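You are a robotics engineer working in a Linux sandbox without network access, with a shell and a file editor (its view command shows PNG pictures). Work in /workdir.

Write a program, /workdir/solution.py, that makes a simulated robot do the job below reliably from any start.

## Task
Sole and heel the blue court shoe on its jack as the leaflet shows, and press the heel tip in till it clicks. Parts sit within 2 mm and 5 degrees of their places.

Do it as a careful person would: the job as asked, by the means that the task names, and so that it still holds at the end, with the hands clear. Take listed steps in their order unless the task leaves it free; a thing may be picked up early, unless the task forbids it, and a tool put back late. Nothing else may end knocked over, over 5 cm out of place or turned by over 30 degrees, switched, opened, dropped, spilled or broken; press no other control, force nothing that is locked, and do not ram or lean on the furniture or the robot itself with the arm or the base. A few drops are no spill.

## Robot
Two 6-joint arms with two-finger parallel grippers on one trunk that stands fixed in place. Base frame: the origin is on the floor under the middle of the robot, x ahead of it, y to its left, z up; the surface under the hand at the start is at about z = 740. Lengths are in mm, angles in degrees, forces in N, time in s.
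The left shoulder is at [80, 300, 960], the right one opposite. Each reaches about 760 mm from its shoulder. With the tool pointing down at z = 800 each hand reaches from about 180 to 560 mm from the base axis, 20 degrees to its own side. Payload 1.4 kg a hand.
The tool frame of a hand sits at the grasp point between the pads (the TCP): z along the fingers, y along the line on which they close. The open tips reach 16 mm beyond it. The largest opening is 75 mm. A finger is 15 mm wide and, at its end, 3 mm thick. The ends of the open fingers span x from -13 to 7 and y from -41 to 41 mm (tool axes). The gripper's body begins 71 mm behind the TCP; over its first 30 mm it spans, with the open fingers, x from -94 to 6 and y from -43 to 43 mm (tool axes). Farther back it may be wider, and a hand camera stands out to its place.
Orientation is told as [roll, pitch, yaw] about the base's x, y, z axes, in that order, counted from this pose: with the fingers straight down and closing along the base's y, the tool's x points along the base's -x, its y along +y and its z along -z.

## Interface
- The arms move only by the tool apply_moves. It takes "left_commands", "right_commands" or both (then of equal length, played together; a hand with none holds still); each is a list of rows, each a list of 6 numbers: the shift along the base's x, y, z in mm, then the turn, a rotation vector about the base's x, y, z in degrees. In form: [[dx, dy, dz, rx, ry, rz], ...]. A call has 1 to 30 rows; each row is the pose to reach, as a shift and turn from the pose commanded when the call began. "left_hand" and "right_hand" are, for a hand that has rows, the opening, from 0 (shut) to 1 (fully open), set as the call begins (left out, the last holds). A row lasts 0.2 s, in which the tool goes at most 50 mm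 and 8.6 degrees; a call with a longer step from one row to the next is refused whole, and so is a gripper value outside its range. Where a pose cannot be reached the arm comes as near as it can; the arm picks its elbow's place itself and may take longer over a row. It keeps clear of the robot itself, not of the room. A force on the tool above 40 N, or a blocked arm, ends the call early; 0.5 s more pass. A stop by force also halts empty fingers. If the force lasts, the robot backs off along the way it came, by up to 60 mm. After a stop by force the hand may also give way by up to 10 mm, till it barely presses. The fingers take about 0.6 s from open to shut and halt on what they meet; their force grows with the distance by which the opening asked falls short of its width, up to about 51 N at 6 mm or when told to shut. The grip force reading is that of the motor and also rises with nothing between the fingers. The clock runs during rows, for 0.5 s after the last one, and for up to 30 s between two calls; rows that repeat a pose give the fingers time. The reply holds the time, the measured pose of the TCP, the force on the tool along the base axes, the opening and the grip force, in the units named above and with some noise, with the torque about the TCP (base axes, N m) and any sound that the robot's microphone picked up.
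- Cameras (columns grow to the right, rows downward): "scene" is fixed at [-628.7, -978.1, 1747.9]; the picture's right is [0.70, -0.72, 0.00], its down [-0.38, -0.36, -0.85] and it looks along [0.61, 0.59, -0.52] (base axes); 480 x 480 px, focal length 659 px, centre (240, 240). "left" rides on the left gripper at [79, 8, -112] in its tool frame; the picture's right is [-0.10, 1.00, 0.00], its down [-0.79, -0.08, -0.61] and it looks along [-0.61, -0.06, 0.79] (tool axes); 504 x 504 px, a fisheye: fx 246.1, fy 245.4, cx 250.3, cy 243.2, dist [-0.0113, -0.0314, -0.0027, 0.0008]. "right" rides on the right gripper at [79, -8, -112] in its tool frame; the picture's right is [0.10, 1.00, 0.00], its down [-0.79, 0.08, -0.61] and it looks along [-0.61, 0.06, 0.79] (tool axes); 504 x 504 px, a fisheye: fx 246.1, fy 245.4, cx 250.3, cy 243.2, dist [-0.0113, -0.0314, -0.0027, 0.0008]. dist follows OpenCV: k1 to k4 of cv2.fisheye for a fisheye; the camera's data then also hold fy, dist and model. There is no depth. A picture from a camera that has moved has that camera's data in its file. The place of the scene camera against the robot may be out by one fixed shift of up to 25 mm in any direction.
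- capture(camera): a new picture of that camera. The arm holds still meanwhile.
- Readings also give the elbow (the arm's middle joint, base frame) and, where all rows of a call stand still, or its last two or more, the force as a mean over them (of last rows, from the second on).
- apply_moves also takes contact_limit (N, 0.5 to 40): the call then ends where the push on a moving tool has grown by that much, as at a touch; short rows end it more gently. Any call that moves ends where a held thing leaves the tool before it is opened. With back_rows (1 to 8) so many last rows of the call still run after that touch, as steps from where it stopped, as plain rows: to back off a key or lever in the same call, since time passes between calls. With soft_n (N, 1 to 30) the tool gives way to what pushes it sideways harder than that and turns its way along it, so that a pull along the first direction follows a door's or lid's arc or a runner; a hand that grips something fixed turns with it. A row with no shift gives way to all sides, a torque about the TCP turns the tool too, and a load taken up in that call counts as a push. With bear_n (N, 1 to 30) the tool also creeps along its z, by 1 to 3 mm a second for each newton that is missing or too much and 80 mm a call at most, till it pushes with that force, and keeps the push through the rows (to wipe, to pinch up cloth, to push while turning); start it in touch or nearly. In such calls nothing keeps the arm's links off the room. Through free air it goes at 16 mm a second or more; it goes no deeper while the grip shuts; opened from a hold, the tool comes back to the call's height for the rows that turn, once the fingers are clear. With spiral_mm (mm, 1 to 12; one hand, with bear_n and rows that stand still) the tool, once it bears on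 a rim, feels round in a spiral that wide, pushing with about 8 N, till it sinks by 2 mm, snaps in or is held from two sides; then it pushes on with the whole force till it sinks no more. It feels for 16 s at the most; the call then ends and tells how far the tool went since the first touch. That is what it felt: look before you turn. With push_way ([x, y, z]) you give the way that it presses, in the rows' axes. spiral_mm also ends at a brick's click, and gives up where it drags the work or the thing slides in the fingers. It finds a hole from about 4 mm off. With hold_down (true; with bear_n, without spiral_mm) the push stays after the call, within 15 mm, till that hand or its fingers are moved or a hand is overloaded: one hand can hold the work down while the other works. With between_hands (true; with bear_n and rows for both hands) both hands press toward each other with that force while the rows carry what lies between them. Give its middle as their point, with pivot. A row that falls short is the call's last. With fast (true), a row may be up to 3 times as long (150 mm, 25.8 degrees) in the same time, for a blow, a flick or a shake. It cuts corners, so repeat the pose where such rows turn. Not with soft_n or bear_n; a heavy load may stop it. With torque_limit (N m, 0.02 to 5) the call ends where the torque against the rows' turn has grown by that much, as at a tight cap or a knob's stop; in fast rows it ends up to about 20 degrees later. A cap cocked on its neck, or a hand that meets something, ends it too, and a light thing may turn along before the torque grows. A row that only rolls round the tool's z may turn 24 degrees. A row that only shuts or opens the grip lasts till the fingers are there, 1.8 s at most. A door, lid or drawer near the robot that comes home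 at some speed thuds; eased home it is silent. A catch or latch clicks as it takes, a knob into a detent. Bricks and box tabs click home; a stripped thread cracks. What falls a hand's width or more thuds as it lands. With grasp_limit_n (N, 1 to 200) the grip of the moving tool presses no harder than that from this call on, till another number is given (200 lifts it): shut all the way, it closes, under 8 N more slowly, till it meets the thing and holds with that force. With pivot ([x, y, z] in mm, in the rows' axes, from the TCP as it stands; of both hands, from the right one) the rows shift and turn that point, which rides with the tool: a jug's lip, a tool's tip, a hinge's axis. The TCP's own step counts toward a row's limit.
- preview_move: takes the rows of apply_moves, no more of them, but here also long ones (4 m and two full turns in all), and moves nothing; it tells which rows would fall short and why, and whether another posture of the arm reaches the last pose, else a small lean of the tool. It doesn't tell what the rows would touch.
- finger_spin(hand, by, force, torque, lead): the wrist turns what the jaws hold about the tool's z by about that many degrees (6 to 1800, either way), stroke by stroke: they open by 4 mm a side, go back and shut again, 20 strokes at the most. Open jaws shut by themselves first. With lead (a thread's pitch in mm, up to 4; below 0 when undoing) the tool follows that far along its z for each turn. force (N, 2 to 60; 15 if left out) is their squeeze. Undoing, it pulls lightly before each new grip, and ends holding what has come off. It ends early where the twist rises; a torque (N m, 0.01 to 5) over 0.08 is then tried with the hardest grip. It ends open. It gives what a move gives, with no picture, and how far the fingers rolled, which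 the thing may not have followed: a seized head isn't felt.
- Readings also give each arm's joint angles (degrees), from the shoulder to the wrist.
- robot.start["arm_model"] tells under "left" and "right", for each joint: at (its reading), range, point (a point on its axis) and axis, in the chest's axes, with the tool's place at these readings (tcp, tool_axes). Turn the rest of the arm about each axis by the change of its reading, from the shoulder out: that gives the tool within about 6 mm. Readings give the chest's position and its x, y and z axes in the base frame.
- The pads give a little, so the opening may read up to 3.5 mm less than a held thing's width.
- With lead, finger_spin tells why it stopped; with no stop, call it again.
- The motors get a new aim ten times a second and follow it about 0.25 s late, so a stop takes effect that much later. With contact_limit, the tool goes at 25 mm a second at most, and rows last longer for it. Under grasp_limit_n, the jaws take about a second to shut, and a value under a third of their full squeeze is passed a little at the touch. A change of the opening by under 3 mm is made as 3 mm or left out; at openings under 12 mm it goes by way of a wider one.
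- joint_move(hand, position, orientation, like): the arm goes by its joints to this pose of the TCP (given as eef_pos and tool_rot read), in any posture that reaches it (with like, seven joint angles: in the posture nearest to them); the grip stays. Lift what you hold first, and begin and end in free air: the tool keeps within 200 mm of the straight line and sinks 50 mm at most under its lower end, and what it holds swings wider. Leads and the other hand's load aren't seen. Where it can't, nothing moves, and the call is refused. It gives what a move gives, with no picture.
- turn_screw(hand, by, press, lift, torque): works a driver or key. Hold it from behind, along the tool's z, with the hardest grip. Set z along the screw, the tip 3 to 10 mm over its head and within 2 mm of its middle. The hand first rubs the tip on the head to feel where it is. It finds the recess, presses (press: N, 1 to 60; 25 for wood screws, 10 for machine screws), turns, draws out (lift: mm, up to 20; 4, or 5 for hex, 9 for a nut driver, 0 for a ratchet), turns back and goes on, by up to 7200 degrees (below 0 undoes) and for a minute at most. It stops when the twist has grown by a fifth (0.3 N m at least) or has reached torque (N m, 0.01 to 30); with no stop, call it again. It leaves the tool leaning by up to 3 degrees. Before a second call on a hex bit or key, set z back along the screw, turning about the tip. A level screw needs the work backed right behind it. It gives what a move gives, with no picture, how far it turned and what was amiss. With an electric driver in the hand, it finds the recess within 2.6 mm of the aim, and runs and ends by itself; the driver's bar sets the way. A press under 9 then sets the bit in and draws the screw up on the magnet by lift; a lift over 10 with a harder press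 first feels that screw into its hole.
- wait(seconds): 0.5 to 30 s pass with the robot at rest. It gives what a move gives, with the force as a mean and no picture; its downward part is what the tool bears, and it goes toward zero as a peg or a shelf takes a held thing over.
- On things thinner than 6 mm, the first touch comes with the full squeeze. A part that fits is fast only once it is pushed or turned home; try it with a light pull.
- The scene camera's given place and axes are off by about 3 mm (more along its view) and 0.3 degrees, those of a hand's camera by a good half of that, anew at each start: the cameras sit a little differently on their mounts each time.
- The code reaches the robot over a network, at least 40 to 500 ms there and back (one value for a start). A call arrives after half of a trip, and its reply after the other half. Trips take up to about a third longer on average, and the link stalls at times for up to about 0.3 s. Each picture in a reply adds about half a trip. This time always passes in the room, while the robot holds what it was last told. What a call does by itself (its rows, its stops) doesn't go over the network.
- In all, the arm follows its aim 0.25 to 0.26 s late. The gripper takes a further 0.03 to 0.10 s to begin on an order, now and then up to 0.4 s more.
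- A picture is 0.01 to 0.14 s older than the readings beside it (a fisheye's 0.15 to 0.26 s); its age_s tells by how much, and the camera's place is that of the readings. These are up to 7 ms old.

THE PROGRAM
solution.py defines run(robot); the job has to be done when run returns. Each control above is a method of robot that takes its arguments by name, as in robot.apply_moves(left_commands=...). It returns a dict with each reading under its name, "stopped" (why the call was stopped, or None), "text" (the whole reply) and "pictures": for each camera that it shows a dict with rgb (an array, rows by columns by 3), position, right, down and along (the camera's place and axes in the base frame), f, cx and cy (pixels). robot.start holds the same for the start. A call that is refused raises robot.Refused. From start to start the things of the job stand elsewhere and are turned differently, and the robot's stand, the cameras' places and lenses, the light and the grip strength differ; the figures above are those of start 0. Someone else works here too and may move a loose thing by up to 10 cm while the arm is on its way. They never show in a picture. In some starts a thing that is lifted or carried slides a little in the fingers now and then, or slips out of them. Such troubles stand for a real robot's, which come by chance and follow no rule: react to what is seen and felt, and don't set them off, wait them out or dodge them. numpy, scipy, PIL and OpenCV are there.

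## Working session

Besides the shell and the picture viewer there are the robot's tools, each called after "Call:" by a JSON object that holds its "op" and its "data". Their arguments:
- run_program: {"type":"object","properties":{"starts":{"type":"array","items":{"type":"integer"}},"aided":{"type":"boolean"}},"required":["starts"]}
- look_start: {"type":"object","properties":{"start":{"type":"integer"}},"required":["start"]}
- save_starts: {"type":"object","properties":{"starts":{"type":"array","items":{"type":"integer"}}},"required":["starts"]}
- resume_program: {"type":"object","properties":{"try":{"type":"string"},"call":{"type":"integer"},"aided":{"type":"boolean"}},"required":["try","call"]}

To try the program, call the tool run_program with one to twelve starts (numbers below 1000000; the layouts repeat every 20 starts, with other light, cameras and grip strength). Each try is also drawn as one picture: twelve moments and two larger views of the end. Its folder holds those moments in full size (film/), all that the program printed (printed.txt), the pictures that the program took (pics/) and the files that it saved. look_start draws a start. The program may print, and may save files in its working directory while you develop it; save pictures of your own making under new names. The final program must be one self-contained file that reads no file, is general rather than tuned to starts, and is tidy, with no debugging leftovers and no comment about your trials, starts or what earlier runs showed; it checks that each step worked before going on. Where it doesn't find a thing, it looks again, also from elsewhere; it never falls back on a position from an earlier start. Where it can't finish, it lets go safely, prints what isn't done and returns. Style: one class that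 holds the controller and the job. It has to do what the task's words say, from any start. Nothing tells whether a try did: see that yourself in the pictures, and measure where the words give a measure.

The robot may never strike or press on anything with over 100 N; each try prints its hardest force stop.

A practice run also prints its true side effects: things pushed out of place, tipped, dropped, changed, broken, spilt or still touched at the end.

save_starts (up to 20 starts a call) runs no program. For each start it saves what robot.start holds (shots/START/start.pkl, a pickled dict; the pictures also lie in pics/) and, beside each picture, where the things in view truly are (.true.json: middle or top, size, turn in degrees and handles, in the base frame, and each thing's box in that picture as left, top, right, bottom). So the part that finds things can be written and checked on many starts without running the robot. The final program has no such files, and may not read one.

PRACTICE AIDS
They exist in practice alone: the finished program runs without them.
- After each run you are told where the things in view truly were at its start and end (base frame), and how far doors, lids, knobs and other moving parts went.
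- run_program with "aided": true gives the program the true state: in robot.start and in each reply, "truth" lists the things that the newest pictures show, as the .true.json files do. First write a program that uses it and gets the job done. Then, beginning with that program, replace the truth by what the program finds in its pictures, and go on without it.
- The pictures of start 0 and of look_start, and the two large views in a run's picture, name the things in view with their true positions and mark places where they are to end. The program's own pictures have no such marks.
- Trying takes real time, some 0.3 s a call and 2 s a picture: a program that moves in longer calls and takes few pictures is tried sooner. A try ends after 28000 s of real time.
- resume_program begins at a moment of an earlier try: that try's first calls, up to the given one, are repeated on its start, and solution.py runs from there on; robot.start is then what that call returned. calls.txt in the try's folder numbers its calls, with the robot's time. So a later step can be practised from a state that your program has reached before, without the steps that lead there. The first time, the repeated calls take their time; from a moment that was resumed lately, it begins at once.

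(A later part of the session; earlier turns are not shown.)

```bash
cd /workdir; cat src/a_geometry.py src/d_a_space.py src/d_b_grips.py
```

```text
from functools import partial
from itertools import product
from types import SimpleNamespace as Record

import cv2
import numpy as np
from scipy.spatial.transform import Rotation

DEG = np.pi / 180
X, Y, Z = np.eye(3)


# ---------------------------------------------------------------- rigid poses (4 x 4, also in stacks)

def unit(v):
    return v / (np.linalg.norm(v, axis=-1, keepdims=True) + 1e-12)


def skew(v):
    return np.cross(np.eye(3), np.asarray(v, float)[..., None, :])


def frame(position=(0, 0, 0), axes=np.eye(3)):
    position, axes = np.asarray(position, float), np.asarray(axes, float)
    T = np.zeros(np.broadcast_shapes(position.shape[:-1], axes.shape[:-2]) + (4, 4))
    T[..., :3, :3], T[..., :3, 3], T[..., 3, 3] = axes, position, 1
    return T


def turn(axis, degrees):
    a, K = np.asarray(degrees, float)[..., None, None] * DEG, skew(axis)
    return frame(axes=np.eye(3) + np.sin(a) * K + (1 - np.cos(a)) * K @ K)


def inverse(T):
    R = np.swapaxes(T[..., :3, :3], -1, -2)
    return frame(-(R @ T[..., :3, 3:])[..., 0], R)


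def carry(T, points):
    points = np.asarray(points, float)
    moved = np.atleast_2d(points) @ np.swapaxes(T[..., :3, :3], -1, -2) + T[..., None, :3, 3]
    return moved[..., 0, :] if points.ndim == 1 else moved


def screw(twist):
    """The pose that a twist (shift, then rotation vector) leads to."""
    K, a = skew(twist[3:]), np.linalg.norm(twist[3:]) + 1e-9
    b, c = .5 * np.sinc(a / 2 / np.pi) ** 2, 1 / 6 - a * a / 120
    return frame((np.eye(3) + b * K + c * K @ K) @ twist[:3], np.eye(3) + np.sinc(a / np.pi) * K + b * K @ K)


def adjoint(T):
    R = T[:3, :3]
    return np.block([[R, skew(T[:3, 3]) @ R], [np.zeros((3, 3)), R]])


def rotation_vector(T):
    return Rotation.from_matrix(T[..., :3, :3]).as_rotvec() / DEG


def twist_of(T):
    return np.r_[T[:3, 3], rotation_vector(T) * DEG]


def tilt(T):
    return np.arccos(np.clip(T[..., 2, 2], -1, 1)) / DEG


def heading(T):
    return np.arctan2(T[..., 1, 0] - T[..., 0, 1], T[..., 0, 0] + T[..., 1, 1]) / DEG


def spread(shift, degrees):
    return np.r_[np.broadcast_to(shift, 3), np.broadcast_to(degrees, 3) * DEG]


# ---------------------------------------------------------------- the arms

SIDE = {'left': 1, 'right': -1}
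OTHER = {'left': 'right', 'right': 'left'}
DOWN = turn(Y, 180)
LINKS = np.array([20, 264, 252.24, 74])
ELBOW_BEND = 13.76 * DEG
FLANGE = np.array([44, 0, 166.3])
JOINT_LOW = np.array([-100, -60, 30, -85, -82, -114]) * DEG
JOINT_HIGH = np.array([100, 112, 165, 86, 82, 114]) * DEG


def arm_chain(hand, q):
    """Tool pose, a point on each joint's axis and the axes, for joint angles q."""
    q1, q2, q3, q4, q5, q6 = np.moveaxis(q, -1, 0)
    swing = turn(Z, q1 / DEG)
    out, across = swing[..., :3, 0], swing[..., :3, 1]
    points = [np.array([60, 300 * SIDE[hand], 960]) + 0 * out]
    for length, a in zip(LINKS, (np.pi / 2 + 0 * q1, q2, q2 + q3 - ELBOW_BEND, q2 + q3 + q4)):
        points.append(points[-1] + length * (np.sin(a)[..., None] * out + np.cos(a)[..., None] * Z))
    wrist = swing @ turn(Y, (q2 + q3 + q4) / DEG - 180)
    T = wrist @ turn(X, -q5 / DEG) @ turn(Z, -q6 / DEG) @ DOWN
    T[..., :3, 3] = points[-1] + T[..., :3, :3] @ FLANGE
    axes = [Z + 0 * out, across, across, across, -wrist[..., :3, 0], T[..., :3, 2]]
    return T, np.stack(points + points[-1:], -2), np.stack(axes, -2)


def arm_joints(hand, T):
    """Joint angles for tool poses; a pose out of reach gets a straight elbow."""
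    w = T[..., :3, 3] - T[..., :3, :3] @ FLANGE - [60, 300 * SIDE[hand], 960]
    q1 = np.arctan2(w[..., 1], w[..., 0])
    M = turn(Z, -q1 / DEG) @ T @ DOWN
    pitch = np.arctan2(M[..., 0, 2], M[..., 2, 2]) + np.pi
    r = np.hypot(w[..., 0], w[..., 1]) - LINKS[0] - LINKS[3] * np.sin(pitch)
    z = w[..., 2] - LINKS[3] * np.cos(pitch)
    a, b = LINKS[1:3]
    bend = np.arccos(np.clip((r * r + z * z - a * a - b * b) / (2 * a * b), -1, 1))
    q2 = np.arctan2(r, z) - np.arctan2(b * np.sin(bend), a + b * np.cos(bend))
    q3 = bend + ELBOW_BEND
    q5, q6 = np.arcsin(np.clip(M[..., 1, 2], -1, 1)), np.arctan2(-M[..., 1, 0], M[..., 1, 1])
    return np.stack([q1, q2, q3, pitch - q2 - q3, q5, q6], -1)


def joint_room(q):
    return np.minimum(q - JOINT_LOW, JOINT_HIGH - q).min(-1) / DEG


def joint_twists(points, axes):
    return np.c_[np.cross(points, axes), axes].T


def gravity_torques(T, points, axes):
    masses = ((points[1:3].mean(0), 1.4, 1), (points[2:4].mean(0), 1, 2), (points[4], .5, 3),
              (carry(T, [-44, 0, -110]), 1, 5))
    return sum((np.cross(c - points, -9.81e-3 * m * Z) * axes).sum(1) * (np.arange(6) <= k) for c, m, k in masses)


def read_joints(hand, reply):
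    """Joint angles that agree best with both the joint and the position readings."""
    s = -SIDE[hand]
    q = (np.delete(reply[hand + '_joint angles'], 2) - [0, 0, 0, 0, 90, 0]) * [s, 1, 1, 1, s, s] * DEG
    T, points, axes = arm_chain(hand, q)
    J = np.cross(axes, T[:3, 3] - points).T
    return q + J.T @ np.linalg.solve(J @ J.T + 5000 * np.eye(3), reply[hand + '_eef_pos'] - T[:3, 3])


# ---------------------------------------------------------------- room taken up by the things and the hands

TABLE = 740
SEAT_HEIGHT = 844
BOXES = {  # x, y and z ranges in each thing's frame; for BENT things z counts from the arch
    'shoe': [(-214, -95, -43, 46, -45, 2.5), (-95, 28, -33, 31, -120, 2.5), (-205, -95, -26, 26, -150, 0),
             (-7, 7, -5, 5, 0, 42), (-185, -93, -6, 6, 0, 11)],
    'shank': [(-118, 13, -13, 12, 0, 2.5)],
    'cork': [(-198, -128, -27, 31, 39.5, 42)],
    'sole': [(-211, -95, -40, 43, 2.5, 6.5), (-95, 27, -32, 29, 2.5, 6.5)],
    'tread': [(-203, -130, -28, 32, 46, 49.5)],
    'heel': [(-30, 26, -28, 28, 6.5, 14), (-26, 22, -23, 23, 14, 24), (-22, 18, -19, 19, 24, 38.3)],
    'plate': [(-18, 17, -17.5, 17.5, 38.3, 41.3)],
    'tip': [(-18, 17, -17.5, 17.5, 41.8, 49.6), (-2, 2, -2, 2, 30, 42)],
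    'holder': [(-11, 11, -11, 11, 25.8, 41.8)],
    'board': [(-120, 120, -78, 78, -20, 0), (-95, -41, 22, 58, 0, 10), (35, 89, 22, 58, 0, 10), (-15, 13, -59, -37, 0, 10)],
    'rest': [(-120, 120, -70, 70, -20, 0), (-110, -5, -70, 70, 0, 48)],
    'leaflet': [(0, 150, -700, 700, -50, 315), (-25, 150, 270, 700, -50, 315), (-25, 150, -700, -270, -50, 315)],
    'bench': [(-900, 900, -900, 900, -99, 0), (-400, 400, 340, 900, 0, 45), (-400, 400, -900, -430, 0, 35)],
    'anything': [(-220, 220, -380, 380, -200, 0)]}
BENT = ('shoe', 'shank', 'sole')
FLOORS = ('bench', 'board', 'rest')
REACH = 16.1  # of the fingertips beyond the TCP
CAMERA = {hand: frame([79, 7.65 * s, -112.3], np.array([[-.0975 * s, .9952, 0], [-.7872, -.0771 * s, -.6118],
                                                        [-.6089, -.0597 * s, .791]]).T) for hand, s in SIDE.items()}


def box_distance(name, T, points):
    p = carry(inverse(T), points.reshape(-1, 3))
    if name in BENT:
        p[:, 2] -= arch(p[:, 0])
    nearest = np.full(len(p), np.inf)
    for box in np.reshape(BOXES[name], (-1, 3, 2)):
        d = np.maximum(box[:, 0] - p, p - box[:, 1])
        nearest = np.minimum(nearest, np.linalg.norm(np.maximum(d, 0), axis=1) + np.minimum(d.max(1), 0))
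    return nearest.reshape(points.shape[:-1])


def finger_points(opening, count=3):
    """Points along the edges of both fingers, for one opening or many."""
    rings = np.concatenate([finger_rings(0, side) for side in (1, -1)], 1)
    rings[2, :, 2] = REACH
    edges = np.r_[np.linspace(rings[0], rings[1], count)[:-1], np.linspace(rings[1], rings[2], count)]
    return (edges + np.multiply.outer(opening, np.repeat([Y, -Y], 4, 0) / 2)[..., None, :, :]).reshape(np.shape(opening) + (-1, 3))


def finger_distance(points, opening):
    """About how far points in the tool's frame lie from its fingers."""
    x, y, z = np.moveaxis(points, -1, 0)
    far, thick = (np.interp(z, FINGER[:, 0], FINGER[:, k]) for k in (2, 4))
    return np.max([z - REACH, x - 7, (far - x) * .75, opening / 2 - np.abs(y), np.abs(y) - opening / 2 - thick], 0)


def hand_balls(hand):
    body = [(x, y, -82, 17) for x in (-82, -44, -6) for y in (-31, 0, 31)]
    return np.array(body + [(-44, 0, -120, 38), (86, 8.5 * SIDE[hand], -121.5, 18), (20, 0, -121, 9), (50, 0, -121, 9)], float)


def arm_balls(hand, q, riding):
    """Balls (centres, radii) that fill the arm at joint angles q, with those that ride on the tool."""
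    T, points, _ = arm_chain(hand, q)
    forearm = [points[..., 2, :] + t * (points[..., 3, :] - points[..., 2, :]) for t in (0, .3, .55, .8, 1)]
    centres = np.concatenate([carry(T, riding[:, :3]), np.stack(forearm + [points[..., 4, :]], -2)], -2)
    return centres, np.r_[riding[:, 3], 55, 50, 45, 45, 45, 42]


def ball_distance(points, centres, radii):
    squares = (points ** 2).sum(-1)[..., None] - 2 * points @ centres.T + (centres ** 2).sum(-1)
    return (np.sqrt(np.maximum(squares, 0)) - radii).min(-1)


def arm_gap(first, second):
    """The distance between two arms, each given by its balls."""
    return (ball_distance(first[0], *second) - first[1]).min(-1)


# ---------------------------------------------------------------- ways to hold the parts

ROUND = ((-7, 0, 0), (0, 90, 2))
GRIPS = {  # how far the fingertips reach past the near face and the leeway in that; x, heading and cost of edges to grip
    'shank': (4.5, 1.5, ((-25, 0, 0), (-55, 6.5, 1), (-70, 2.5, 1))), 'cork': (5, 1.6, ((-149, -3, 0), (-172, -4, 8))),
    'sole': (6.3, 1.7, ((-66, 2.5, 0), (-52, 6, 0), (-20, 0, 4))), 'tread': (3.7, 1, ((-154, -3, 0), (-177, -5, 8))),
    'heel': (9, 2.5, ROUND), 'plate': (3.4, .8, ROUND), 'tip': (5.5, 1.3, ROUND)}
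GUIDES = {  # the points of a part that must meet the post or the pins, and the lifts at which they do
    'shank': ([(0, 0), PINS[2, :2]], (41.8, 8.7)), 'cork': (PINS[:2, :2], (11.3,)),
    'sole': ([(0, 0), PINS[0, :2]], (39.3, 8.8)), 'tread': (PINS[:2, :2], (4.8,)), 'heel': ([(-12, 0), (12, 0)], (35.3,)),
    'plate': ([(-12, 0), (12, 0)], (3.5,)), 'tip': ([(-8, 0), (8, 0)], (12.3,))}


def pointing(lean, band):
    """A tool pose that leans so, with the lowest band of its fingers centred on the origin and reaching down to it."""
    corners, T = np.array([(6, 0, -11.4), (6.2, 0, REACH), (-5.4, 0, REACH), (-29.6, 0, -11.4)]), turn(Y, -lean) @ DOWN
    x, _, z = carry(T, np.linspace(corners[:-1], corners[1:], 60).reshape(-1, 3)).T
    low = x[z < z.min() + band]
    return frame([-(low.min() + low.max()) / 2, 0, -z.min()]) @ T


def grips_of(name):
    """Tool poses in a part's frame that pinch it by its edges, with the width between the fingers and a cost."""
    (depth, _, places), body, grips = GRIPS[name], hand_balls('left'), []
    for (x, edges, cost), under, flip, lean in product(places, (0, 1), (0, 180), range(-45, 91, 5)):
        slope = np.arctan2(arch(x - 1) - arch(x + 1), 2) / DEG
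        site = frame([x, 0, FACES[name][1 - under] + arch(x)]) @ turn(Y, slope) @ turn(Z, edges + flip) @ turn(X, 180 * under)
        T = site @ frame(-depth * Z) @ pointing(lean, 2.5)
        u, v, w = carry(inverse(T), MESH[name].points).T
        across = v[(w < REACH) & (u < 6.2) & (u > -5.4 - .88 * (REACH - w))]
        if np.ptp(across) < 64 and (box_distance(name, np.eye(4), carry(T, body[:, :3])) > body[:, 3] + 4).all():
            grips.append((T @ frame(Y * (across.min() + across.max()) / 2), np.ptp(across), cost + ((lean - 5) / 25) ** 2))
    return Record(**dict(zip(('poses', 'widths', 'costs'), map(np.array, zip(*grips)))))


def rise(T):
    """The steepest way up in the plane of the fingers."""
    return unit(Z - T[..., 2, 1, None] * T[..., :3, 1])


def guide_points(name):
    points = ring(np.array(GUIDES[name][0], float), FACES[name][0] - TIP_PIN[1] * (name == 'tip'))
    return points + np.outer(arch(points[:, 0]), Z)


HOLDS = {name: grips_of(name) for name in PARTS}
```

```bash
cd /workdir; cat src/b_b_shapes.py src/c_vision.py
```

```text
FACES = {'shank': (0, 2.5), 'cork': (0, 2.5), 'sole': (2.5, 6.5), 'tread': (6.5, 10), 'heel': (6.5, 38.3),
         'plate': (38.3, 41.3), 'tip': (41.8, 49.5)}  # under and upper side; the first four lie on the arch
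PARTS = list(FACES)
PLAIN, BOLD, MARK = range(3)
FINGER = np.array([  # z, near x, far x, then y of the four corners beyond half the opening
    (-58, 7.2, -67.9, 3.2, 25.7, 20, 4.2), (-11.4, 6, -29.6, .7, 7.6, 7, .8), (15.3, 6.2, -5.4, 0, 2.7, 2.6, -.1)])


def arch(x):
    return np.interp(x, ARCH[:2], [ARCH[2], 0.])


def ring(outline, z, arched=False):
    if not arched:
        return np.c_[outline, np.full(len(outline), z)]
    corners = []
    for a, b in zip(outline, np.roll(outline, -1, 0)):
        bends = sorted((x for x in ARCH[:2] if (a[0] - x) * (b[0] - x) < 0), key=lambda x: abs(x - a[0]))
        corners += [a] + [a + (b - a) * (x - a[0]) / (b[0] - a[0]) for x in bends]
    return np.c_[corners, z + arch(np.array(corners)[:, 0])]


def circle(x, y, radius):
    a = np.arange(12) * 30 * DEG
    return np.c_[x + radius * np.cos(a), y + radius * np.sin(a)]


def rectangle(a, b):
    return np.array([(a, b), (-a, b), (-a, -b), (a, -b)], float)


def dee(front, middle, back, half, front_half, power):
    a = np.arange(-90, 91, 15) * DEG
    curve = np.c_[middle + (back - middle) * np.abs(np.cos(a)) ** power, half * np.sign(a) * np.abs(np.sin(a)) ** power]
    return np.r_[[(front, -front_half)], curve, [(front, front_half)]]


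def upward(corners):
    step = np.roll(corners, -1, 0) - corners
    return unit(Z - X * (step[:, 2] / (step[:, 0] + 1e-9))[:, None])


def solid(rings, weights, kind=BOLD):
    """Edges (ends, normals of both faces, weight, kind) and triangles of a body through rings, bottom first."""
    a = np.array(rings)
    b, n = np.roll(a, -1, 1), a.shape[1]
    sides = unit(np.cross(b[:-1] + b[1:] - a[:-1] - a[1:], a[1:] + b[1:] - a[:-1] - b[:-1]))
    faces = np.r_[[-upward(a[0])], sides, [upward(a[-1])]]
    edges = [np.c_[a[k], b[k], faces[k], faces[k + 1], [(w, kind)] * n] for k, w in enumerate(weights)]
    edges += [np.c_[a[k], a[k + 1], np.roll(s, 1, 0), s, [(weights[k + 1], kind)] * n] for k, s in enumerate(sides)]
    quads = [(a[k], b[k], b[k + 1], a[k + 1]) for k in range(len(sides))]
    for k in (0, -1):
        spine = a[k, :, 1].mean() * Y
        quads.append((a[k], b[k], b[k] * [1, 0, 1] + spine, a[k] * [1, 0, 1] + spine))
    return np.vstack(edges), np.vstack([np.stack([q[0], q[k], q[k + 1]], 1) for q in quads for k in (1, 2)])


def marking(corners, weight=1., side=1):
    """A line on a face that looks up (side 1) or down (side -1); counter-clockwise round what counts as the thing."""
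    normal, corners = side * upward(corners[::side]), corners[::side]
    return np.c_[corners, np.roll(corners, -1, 0), normal, normal, [(weight, MARK)] * len(corners)], np.zeros((0, 3, 3))


def mesh(pieces):
    """Points along the edges of these pieces, and the triangles that hide what is behind them."""
    edges, triangles = (np.vstack(x) for x in zip(*pieces))
    edges = edges[edges[:, 12] > 0]
    length = np.linalg.norm(edges[:, 3:6] - edges[:, :3], axis=1)
    count = np.maximum(1, np.round(length / 1.71)).astype(int)
    i = np.repeat(np.arange(len(edges)), count)
    share = (np.arange(len(i)) - (np.cumsum(count) - count)[i] + .5) / count[i]
    start, end, first, second, (weight, kind) = *edges[i, :12].reshape(-1, 4, 3).swapaxes(0, 1), edges[i, 12:].T
    along, points = unit(end - start), start + (end - start) * share[:, None]
    area = np.linalg.norm(np.cross(triangles[:, 1] - triangles[:, 0], triangles[:, 2] - triangles[:, 0]), axis=1)
    return Record(points=points, along=along, normals=np.array([first, second]), weight=weight, kind=kind,
                  outward=np.where((kind == MARK)[:, None], np.cross(along, first), first + second),
                  sharp=((first * second).sum(1) < .8) | (kind == MARK), length=(length / count)[i],
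                  triangles=triangles[area > .05], middle=(points.min(0) + points.max(0)) / 2)


def holes(name, outlines, arched):
    return [marking(ring(outline, z, arched)[::-1], 1.5, side)
            for outline in outlines for z, side in zip(FACES[name], (-1, 1))]


def shape(name):
    slot, eyes = rectangle(*HOLES[1:]), [circle(x, y, HOLES[0]) for x, y, _ in PINS]
    flat = {'shank': (SHANK, [eyes[2], slot]), 'cork': (CORK, eyes[:2]), 'sole': (SOLE, eyes + [slot]),
            'tread': (TREAD, eyes[:2]), 'plate': (dee(*HEEL[-1]), [slot])}
    if name in flat:
        (border, cuts), arched, sides = flat[name], name != 'plate', 1 if name == 'sole' else .3
        rings = [ring(border, z, arched) for z in FACES[name]]
        faces = [marking(corners, 1 - sides, side) for corners, side in zip(rings, (-1, 1))]
        return mesh([solid(rings, (sides, sides))] + faces + holes(name, cuts, arched))
    if name == 'heel':
        rings = [ring(dee(*section), z) for section, z in zip(HEEL, np.linspace(*FACES[name], len(HEEL)))]
        return mesh([solid(rings, [1] * len(rings))] + holes(name, [slot], False))
    if name == 'tip':
        (radius, length, point, thickness), z = TIP_PIN, FACES[name][0]
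        pin = [ring(circle(0, 0, r), z - depth) for r, depth in ((.6, length), (radius, length - point), (radius, 0))]
        return mesh([solid([ring(dee(*HEEL[-1]), h) for h in (z, z + thickness)], (1, 1)), solid(pin, (.6, .6, .6), PLAIN)])
    if name == 'holder':
        z = FACES['tip'][0]
        return mesh([solid([ring(rectangle(*HOLDER[:2]), h) for h in (z - HOLDER[2], z)], (.3, 1)),
                     marking(ring(circle(0, 0, HOLDER[3]), z)[::-1], 2)])
    a, b, top_a, top_b, chamfer, top, bore = POST
    post = [ring(rectangle(a, b), 0.), ring(rectangle(a, b), chamfer), ring(rectangle(top_a, top_b), top)]
    pins = [solid([ring(circle(x, y, r), z) for r, z in ((PIN[0], arch(x)), (PIN[0], end - PIN[2]), (PIN[1], end))],
                  (.3, 1, 1), PLAIN) for x, y, end in PINS]
    rim = solid([ring(UPPER, z, True) for z in (RIM[0] - 2, RIM[0])], (0, .5), PLAIN)[0]
    last = solid([ring(UPPER, z, True) for z in (-50, 0)], (0, 0))[1]
    return mesh(pins + [solid(post, (.3, 1, 1), PLAIN), marking(ring(circle(0, 0, bore), top)[::-1], 1.5),
                        marking(ring(INSOLE, 0, True)), (rim, last)])


def finger_rings(opening, side):
    z, near, far, *y = FINGER.T
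    rings = np.stack([np.c_[x, side * (w + opening / 2), z] for x, w in zip((near, near, far, far), y)], 1)
    return rings if side > 0 else rings[:, ::-1]


def finger_mesh(opening):
    return mesh([solid(finger_rings(opening, side), (1, 1, 1)) for side in (1, -1)])


def core_of(name):
    """The middle of a thing, the tip's pin not counted."""
    return np.r_[MESH[name].middle[:2], np.mean(FACES[name])] if name == 'tip' else MESH[name].middle


def size_of(name):
    return np.ptp(MESH[name].points[:, 0])


MESH = {name: shape(name) for name in PARTS + ['shoe', 'holder']}


# ---------------------------------------------------------------- fitting shapes to pictures

TINT = {  # weights of log red, green and blue under which a thing stands out from the bench
    'shoe': (.7, .3, -.3), 'shank': (.2, .4, .4), 'cork': (1, .2, -.4), 'sole': (1, .2, -.4), 'tread': (-2, 0, 1.6),
    'heel': (-.8, -.8, 1.5), 'plate': (.8, .6, -.8), 'tip': (-.9, -.3, .2), 'holder': (.4, .4, .2)}
STANCES = {  # pitch angles at which a part can lie
    'shank': (0, -22, 165), 'cork': (0, 180), 'sole': (0, -12, 166), 'tread': (0, 180), 'heel': (0, 180, -105),
    'plate': (0,), 'tip': (0, -34, 180)}


def prepare(picture):
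    rgb = picture['rgb'].astype(np.float32)
    mixed = cv2.GaussianBlur(rgb @ np.float32([(.35, .5, .15), (.7, -.6, -.1), (-.25, -.45, .7)]).T, (0, 0), .7)
    return Record(focal=np.array([picture['f'], picture['fy']]), centre=np.array([picture['cx'], picture['cy']]) + .5,
                  bend=np.r_[np.flip(picture['dist']), 1], tones={0: np.log(rgb + 20)}, pose=None, solids={}, balls=None,
                  slopes=[cv2.Scharr(mixed, -1, *way, scale=1 / 32) for way in ((1, 0), (0, 1))])


def project(view, points):
    r = np.hypot(points[..., 0], points[..., 1]) + 1e-9
    angle = np.arctan2(r, points[..., 2])
    radius = angle * np.polyval(view.bend, np.minimum(angle, 1.3) ** 2)
    return points[..., :2] * (radius / r)[..., None] * view.focal + view.centre


def sample(image, pixels):
    u = pixels.astype(np.float32)
    return cv2.remap(image, u[..., 0], u[..., 1], cv2.INTER_LINEAR, borderMode=cv2.BORDER_REPLICATE)


def in_picture(view, pixels):
    """Which pixels lie in the lens's circle and are not covered by the gripper's body."""
    u, v = np.moveaxis(pixels - view.centre, -1, 0)
    return (np.hypot(u, v) < 236) & ((v < 52) | (np.abs(u) > 175))


def behind(points, triangles, slack=1.2):
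    """Which points (camera frame) lie behind one of the triangles."""
    a, b, c = triangles.astype(np.float32).swapaxes(0, 1)
    volume = (np.cross(a, b) * c).sum(1)
    u, v, w = (points.astype(np.float32) @ (np.cross(p, q) * np.sign(volume)[:, None]).T for p, q in ((a, b), (b, c), (c, a)))
    nearer = (1 - slack / np.linalg.norm(points, axis=1)).astype(np.float32)[:, None]
    return ((u > 0) & (v > 0) & (w > 0) & ((u + v + w) * nearer > np.abs(volume))).any(1)


def covered(view, points, name=None):
    """Which points (camera frame) are hidden by the other things or by the other arm."""
    ray, far = unit(points), np.linalg.norm(points, axis=1)
    if not len(points):
        return far > 0
    along = np.minimum(ray @ view.balls[:, :3].T, far[:, None])
    hidden = (((ray[:, None] * along[..., None] - view.balls[:, :3]) ** 2).sum(2) < view.balls[:, 3] ** 2).any(1)
    for other, triangles in view.solids.items():
        corners = unit(triangles.reshape(-1, 3))
        middle = unit(corners.mean(0))
        near = ~hidden & (ray @ middle > (corners @ middle).min())
        if other != name and near.any():
            hidden[near] = behind(points[near], triangles)
    return hidden


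def outline(view, name, shape_, pose):
    """The edge points of a thing that a picture should show: pixels, outward normals, weights and slopes by the twist."""
    T = inverse(view.pose) @ pose
    R, points = T[:3, :3], carry(T, shape_.points)
    facing = (shape_.normals * (inverse(T)[:3, 3] - shape_.points)).sum(2) > 0
    border = facing[0] != facing[1]
    i = np.flatnonzero((border | (shape_.sharp & facing.all(0))) & (points[:, 2] > 20))
    i = i[in_picture(view, project(view, points[i]))]
    i = i[~behind(points[i], carry(T, shape_.triangles))]
    exposed = ~covered(view, points[i], name)
    i, share = i[exposed], exposed.sum() / max(1, len(i))
    pixels = project(view, points[i])
    slope = np.stack([project(view, points[i] + .01 * axis) - pixels for axis in R.T], 2) / .01
    along, outward = ((slope @ way[i, :, None])[..., 0] for way in (shape_.along, shape_.outward))
    normals = unit(along)[:, ::-1] * [1, -1]
    normals *= np.where((normals * outward).sum(1) < 0, -1, 1)[:, None]
    clear = border[i] | (shape_.kind[i] == MARK)
    weight = shape_.weight[i] * np.minimum(1, np.linalg.norm(along, axis=1) * shape_.length[i] / 2.2) * np.where(clear, 1, .5)
    return Record(index=i, share=share, pixels=pixels, normals=normals, weight=weight, clear=clear, bold=clear & (shape_.kind[i] != PLAIN),
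                  slope=np.concatenate([slope, -slope @ skew(shape_.points[i])], 2))


def match(view, edge, reach):
    """For each edge point the way to the picture's edge along its normal, how distinct that is and its polarity."""
    n, t = edge.normals, edge.normals[:, ::-1] * [1, -1]
    s = np.arange(-np.ceil(2.5 * reach + 1), np.ceil(2.5 * reach + 1) + .1, .5)
    line = edge.pixels[:, None] + s[:, None] * n[:, None]
    gx, gy = (sum(sample(g, line + k * t[:, None]) for k in (-.8, .8)) / 2 for g in view.slopes)
    across, aside = (gx * way[:, 0, None, None] + gy * way[:, 1, None, None] for way in (n, t))
    strength = np.linalg.norm(across, axis=2)
    before, peak, after = strength[:, :-2], strength[:, 1:-1], strength[:, 2:]
    is_peak = (peak >= before) & (peak > after)
    place = s[1:-1] + is_peak * .25 * (before - after) / np.minimum(before - 2 * peak + after, -1e-6)
    merit = np.maximum(peak - .8 * np.linalg.norm(aside, axis=2)[:, 1:-1], 0) ** 2 * is_peak
    merit = merit / (merit + 4) * np.sqrt(peak / (strength.max(1, keepdims=True) + 1e-6))
    gap, shift = (way @ edge.pixels.T - (way * edge.pixels).sum(1)[:, None] for way in (n, t))
    twin = (np.abs(shift) < 2) & (np.abs(n @ n.T) > .85) & (np.abs(gap) > .35 + .3 * np.abs(shift))
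    low, high = np.where(twin & (gap < 0), gap, -99).max(1), np.where(twin & (gap > 0), gap, 99).min(1)
    if reach < 1.6:
        merit *= (place > low[:, None] / 2) & (place < high[:, None] / 2)
    best = np.arange(len(n)), (merit * np.exp(-.5 * (place / reach) ** 2)).argmax(1)
    return Record(way=place[best], merit=merit[best], alone=np.clip((np.minimum(-low, high) - .5) / 2.5, .1, 1),
                  polarity=np.tanh(across[:, 1:-1, 0][best] / 15))


def evidence(view, name, body, pose, reach):
    """What the edges of one picture within this reach tell about a thing's twist, and how well they fit."""
    edge = outline(view, name, body, pose)
    if len(edge.index) < 8:
        return Record(curvature=np.zeros((6, 6)), pull=np.zeros(6), quality=0, points=0, share=0)
    found = match(view, edge, reach)
    weight = edge.weight * found.merit * found.alone / (1 + (found.way / (.7 * reach)) ** 2) ** 2 / .8 ** 2
    A = np.c_[(edge.normals[:, None] @ edge.slope)[:, 0], found.polarity, edge.clear]
    H, g = A.T @ (A * weight[:, None]), A.T @ (weight * found.way)
    glare = H[:6, 6:] @ np.linalg.inv(H[6:, 6:] + np.diag([1 / .3 ** 2, 1 / .15 ** 2]))
    hits, counted = np.minimum(1, found.merit / .6) * np.exp(-(found.way / 1.2) ** 2), edge.weight * edge.clear
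    return Record(curvature=H[:6, :6] - glare @ H[6:, :6], pull=g[:6] - glare @ g[6:],
                  quality=counted @ hits / (counted.sum() + 1), points=counted.sum(), share=edge.share)


def refine(views, name, body, pose, doubt, reaches=(2.2, 1.5, 1.1, 1)):
    """The pose that best fits the edges near a guess, with what the pictures tell about it."""
    moved = np.zeros(6)
    for reach in reaches:
        fits = [evidence(view, name, body, pose, reach) for view in views]
        curvature, pull = sum(fit.curvature for fit in fits), sum(fit.pull for fit in fits)
        step = np.linalg.solve(np.eye(6) + doubt @ curvature, doubt @ pull - moved)
        pose, moved = pose @ screw(step), moved + step
    return Record(**{**vars(fits[0]), 'pose': pose, 'curvature': curvature, 'pull': pull - curvature @ step})


def blurred(view, width):
    level = int(width / .75)
    if level not in view.tones:
        view.tones[level] = cv2.GaussianBlur(view.tones[0], (0, 0), level * .4)
    return view.tones[level]


def standing_out(name, step):
    return .6 * np.tanh(step @ np.float32(TINT[name]) / .4) + .4 * np.tanh(np.sqrt((step * step) @ np.float32([1, 1, 1])) / .5)


def contrast(view, name, pose, twists, width):
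    """How well a thing stands out by its tint, for each of many small twists of its pose."""
    edge = outline(view, name, MESH[name], pose)
    i = np.flatnonzero(edge.bold)
    if len(i) < 6:
        return np.zeros(len(twists))
    i = i[::len(i) // 70 + 1]
    points, out = MESH[name].points[edge.index[i]], edge.normals[i] * width
    pixels = project(view, carry(inverse(view.pose) @ pose, points + twists[:, None, :3] - points @ skew(twists[:, 3:])))
    score = standing_out(name, sample(blurred(view, width), pixels - out) - sample(blurred(view, width), pixels + out))
    return score @ edge.weight[i] / (edge.weight[i].sum() + 3)


def blur_of(view, name, pose, doubt):
    """By how many pixels a thing's edges may be off."""
    edge = outline(view, name, MESH[name], pose)
    A = (edge.normals[:, None] @ edge.slope)[:, 0]
    return np.sqrt(((A @ doubt) * A).sum() / max(1, len(A)))


def close_in(view, name, pose, doubt, random):
    """Narrow a vague pose down by trying many poses, till its edges are within reach."""
    for _ in range(6):
        blur = blur_of(view, name, pose, doubt)
        if blur < 1.5:
            break
        draws = random.normal(size=(1000, 6))
        twists = draws @ np.linalg.cholesky(doubt + np.diag(spread(.01, .01) ** 2)).T
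        score = contrast(view, name, pose, twists, np.clip(blur / 1.8, 1.5, 9)) - .004 * (draws ** 2).sum(1)
        best = twists[np.argsort(-score)[:25]]
        pose, doubt = pose @ screw(best[:8].mean(0)), np.cov(best.T) + .08 * doubt
    return pose


def search(view, name, pose, doubt, random, tries=3):
    """The best fit of a thing within the doubt about its pose."""
    fits = [refine([view], name, MESH[name], pose, doubt)]
    if blur_of(view, name, pose, doubt) > 1.2:
        while len(fits) <= tries and not any(fit.quality > .82 for fit in fits):
            start = close_in(view, name, pose, doubt, random)
            fits.append(refine([view], name, MESH[name], start, doubt, (3, 2.2, 1.5, 1.1, 1)))
    return max(fits, key=lambda fit: fit.quality * fit.points / (fit.points + 5))


def doubt_about(name, pose, shift, degrees):
    """Covariance of a thing's twist, from the spread of its middle and its turn along the axes that pose is given in."""
    A = adjoint(frame(MESH[name].middle, pose[:3, :3].T))
    return A @ np.diag(spread(shift, degrees) ** 2) @ A.T


def weigh(views, name, pose):
    """Follow one guess through several pictures: the pose that they agree on, and how well it fits them."""
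    size, slack = size_of(name), doubt_about(name, pose, 1, .4)
    doubt = doubt_about(name, pose, 3, 300 / size + 1)
    joint = refine(views, name, MESH[name], pose, doubt, (5, 4, 3, 3, 2.2, 2.2, 1.5))
    doubt = np.linalg.inv(np.linalg.inv(doubt) + joint.curvature / 4) + slack
    fits = [refine([view], name, MESH[name], joint.pose, doubt, (2, 1.2, 1)) for view in views]
    points = np.array([fit.points for fit in fits])
    scores = np.array([min(1, fit.share + .2) * (.7 * fit.quality + .3 * contrast(view, name, fit.pose, np.zeros((1, 6)), 2)[0])
                       for fit, view in zip(fits, views)])
    return Record(pose=joint.pose, doubt=doubt, score=points @ scores / (points.sum() + 4), points=points.sum(), views=views)


def blobs(views, name, grid, free):
    """Points of a level grid (3 mm apart) where a patch of the thing's tint and size shows, the clearest first."""
    size, scores, count = np.ptp(MESH[name].points[:, 1]) / 3, [], .5
    for view in views:
        points = carry(inverse(view.pose), grid)
        pixels = project(view, points)
        shown = free & in_picture(view, pixels)
        shown[shown] = ~covered(view, points[shown], name)
        tone = sample(view.tones[0] @ np.float32(TINT[name]), pixels)
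        inner, outer = (cv2.GaussianBlur(tone * shown, (0, 0), s) / (cv2.GaussianBlur(shown * 1., (0, 0), s) + 1e-3)
                        for s in (size / 4, size / 1.5))
        scores.append((inner - outer) * shown)
        count = count + shown
    score = sum(scores) / count
    peaks = (score > .03) & (score >= cv2.dilate(score, np.ones((int(size) | 1,) * 2)))
    order = np.argsort(-score[peaks])[:4]
    sharpness = [s[peaks].clip(0, .3) / np.linalg.norm(grid[peaks] - v.pose[:3, 3], axis=1) ** 2 for s, v in zip(scores, views)]
    return [(grid[peaks][k], [views[j] for j in np.argsort([-s[k] for s in sharpness])]) for k in order]


def silhouette(views, name, poses, width):
    """How well a thing's outline stands out in several pictures, over a width in mm, for each of many poses."""
    body, sums = MESH[name], np.zeros((2, len(poses)))
    i = np.flatnonzero((body.kind != PLAIN) & (body.weight > .5))
    i = i[::len(i) // 75 + 1]
    for view in views:
        T = inverse(view.pose) @ poses
        eye = inverse(T)[:, :3, 3]
        first, second = (eye @ n[i].T > (n[i] * body.points[i]).sum(1) for n in body.normals)
        k, j = np.nonzero((first != second) | (first & (body.kind[i] == MARK)))
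        ray = eye[k] - body.points[i[j]]
        out = np.cross(body.along[i[j]], unit(ray))
        weight = np.linalg.norm(out, axis=1)
        out *= (width * np.sign((out * body.outward[i[j]]).sum(1)) / (weight + 1e-6))[:, None]
        pixels = project(view, np.einsum('kab,skb->ska', T[k, :3, :3], np.array([-ray - out, out - ray])))
        weight *= in_picture(view, pixels[0])
        u, v = np.moveaxis(pixels.clip(0, len(view.tones[0]) - 1) + .5, -1, 0).astype(int)
        inner, outer = blurred(view, width * view.focal[0] / np.linalg.norm(T[0, :3, 3]))[v, u]
        sums += [np.bincount(k, w, len(poses)) for w in (weight * standing_out(name, inner - outer), weight)]
    return sums[0] / (sums[1] + 4 * len(views))


def trial_turns(name, square, random, count=4000):
    """Turns that a thing may have: about square to the robot, or else any in which it can lie or lean."""
    if square:
        return turn(Z, random.normal(size=count // 2) * 10)
    shaken = random.normal(size=(count, 3)) * np.where(np.arange(count) % 2, 4, 90 if name in ('heel', 'tip') else 12)[:, None]
    return (turn(Z, random.uniform(0, 360, count)) @ turn(Y, random.choice(STANCES[name], count))
            @ frame(axes=Rotation.from_rotvec(shaken * DEG).as_matrix()))


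def look_alikes(name):
    """Turns of a part about its own middle that leave its outline much the same."""
    centre = frame(core_of(name))
    turns = [turn(Z, a) @ turn(X, b) for b in (0, 180)[:len(STANCES[name])] for a in range(0, 360, 90 if name in PARTS[4:] else 180)]
    return centre @ np.array(turns[1:]) @ inverse(centre)


def anneal(views, name, spot, poses, random):
    """Breed poses of a thing round this spot, from these turns, till they match the pictures. Gives the distinct best."""
    size, middle = np.ptp(MESH[name].points, axis=0), MESH[name].middle
    poses = frame(spot + random.normal(size=(len(poses), 3)) * [3, 3, 5]) @ poses
    poses = poses @ frame(random.normal(size=(len(poses), 3)) * size * [.13, .13, 0])
    for width in size[0] ** .5 * np.array([.85, .7, .55, .42, .32, .24, .18, .14]):
        score = silhouette(views, name, poses @ frame(-middle), width)
        order = np.argsort(-score)[:400]
        turns = poses[order, :3, :3].reshape(-1, 9)
        rank = np.tril(turns @ turns.T > 1 + 2 * np.cos(30 * DEG), -1).sum(1)
        best = order[np.argsort(.006 * rank - score[order])[:60]]
        found = [(score[k], poses[k] @ frame(-middle)) for k in order[rank == 0]]
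        steps = random.normal(size=(12, len(best), 6)) * (width * .3 + .4) * np.linspace(0, 1.5, 12)[:, None, None] ** .5
        poses = (poses[best] @ frame(steps[..., :3], Rotation.from_rotvec(steps[..., 3:].reshape(-1, 3) * 2.5 / size[0])
                                     .as_matrix().reshape(12, -1, 3, 3))).reshape(-1, 4, 4)
    return found
```

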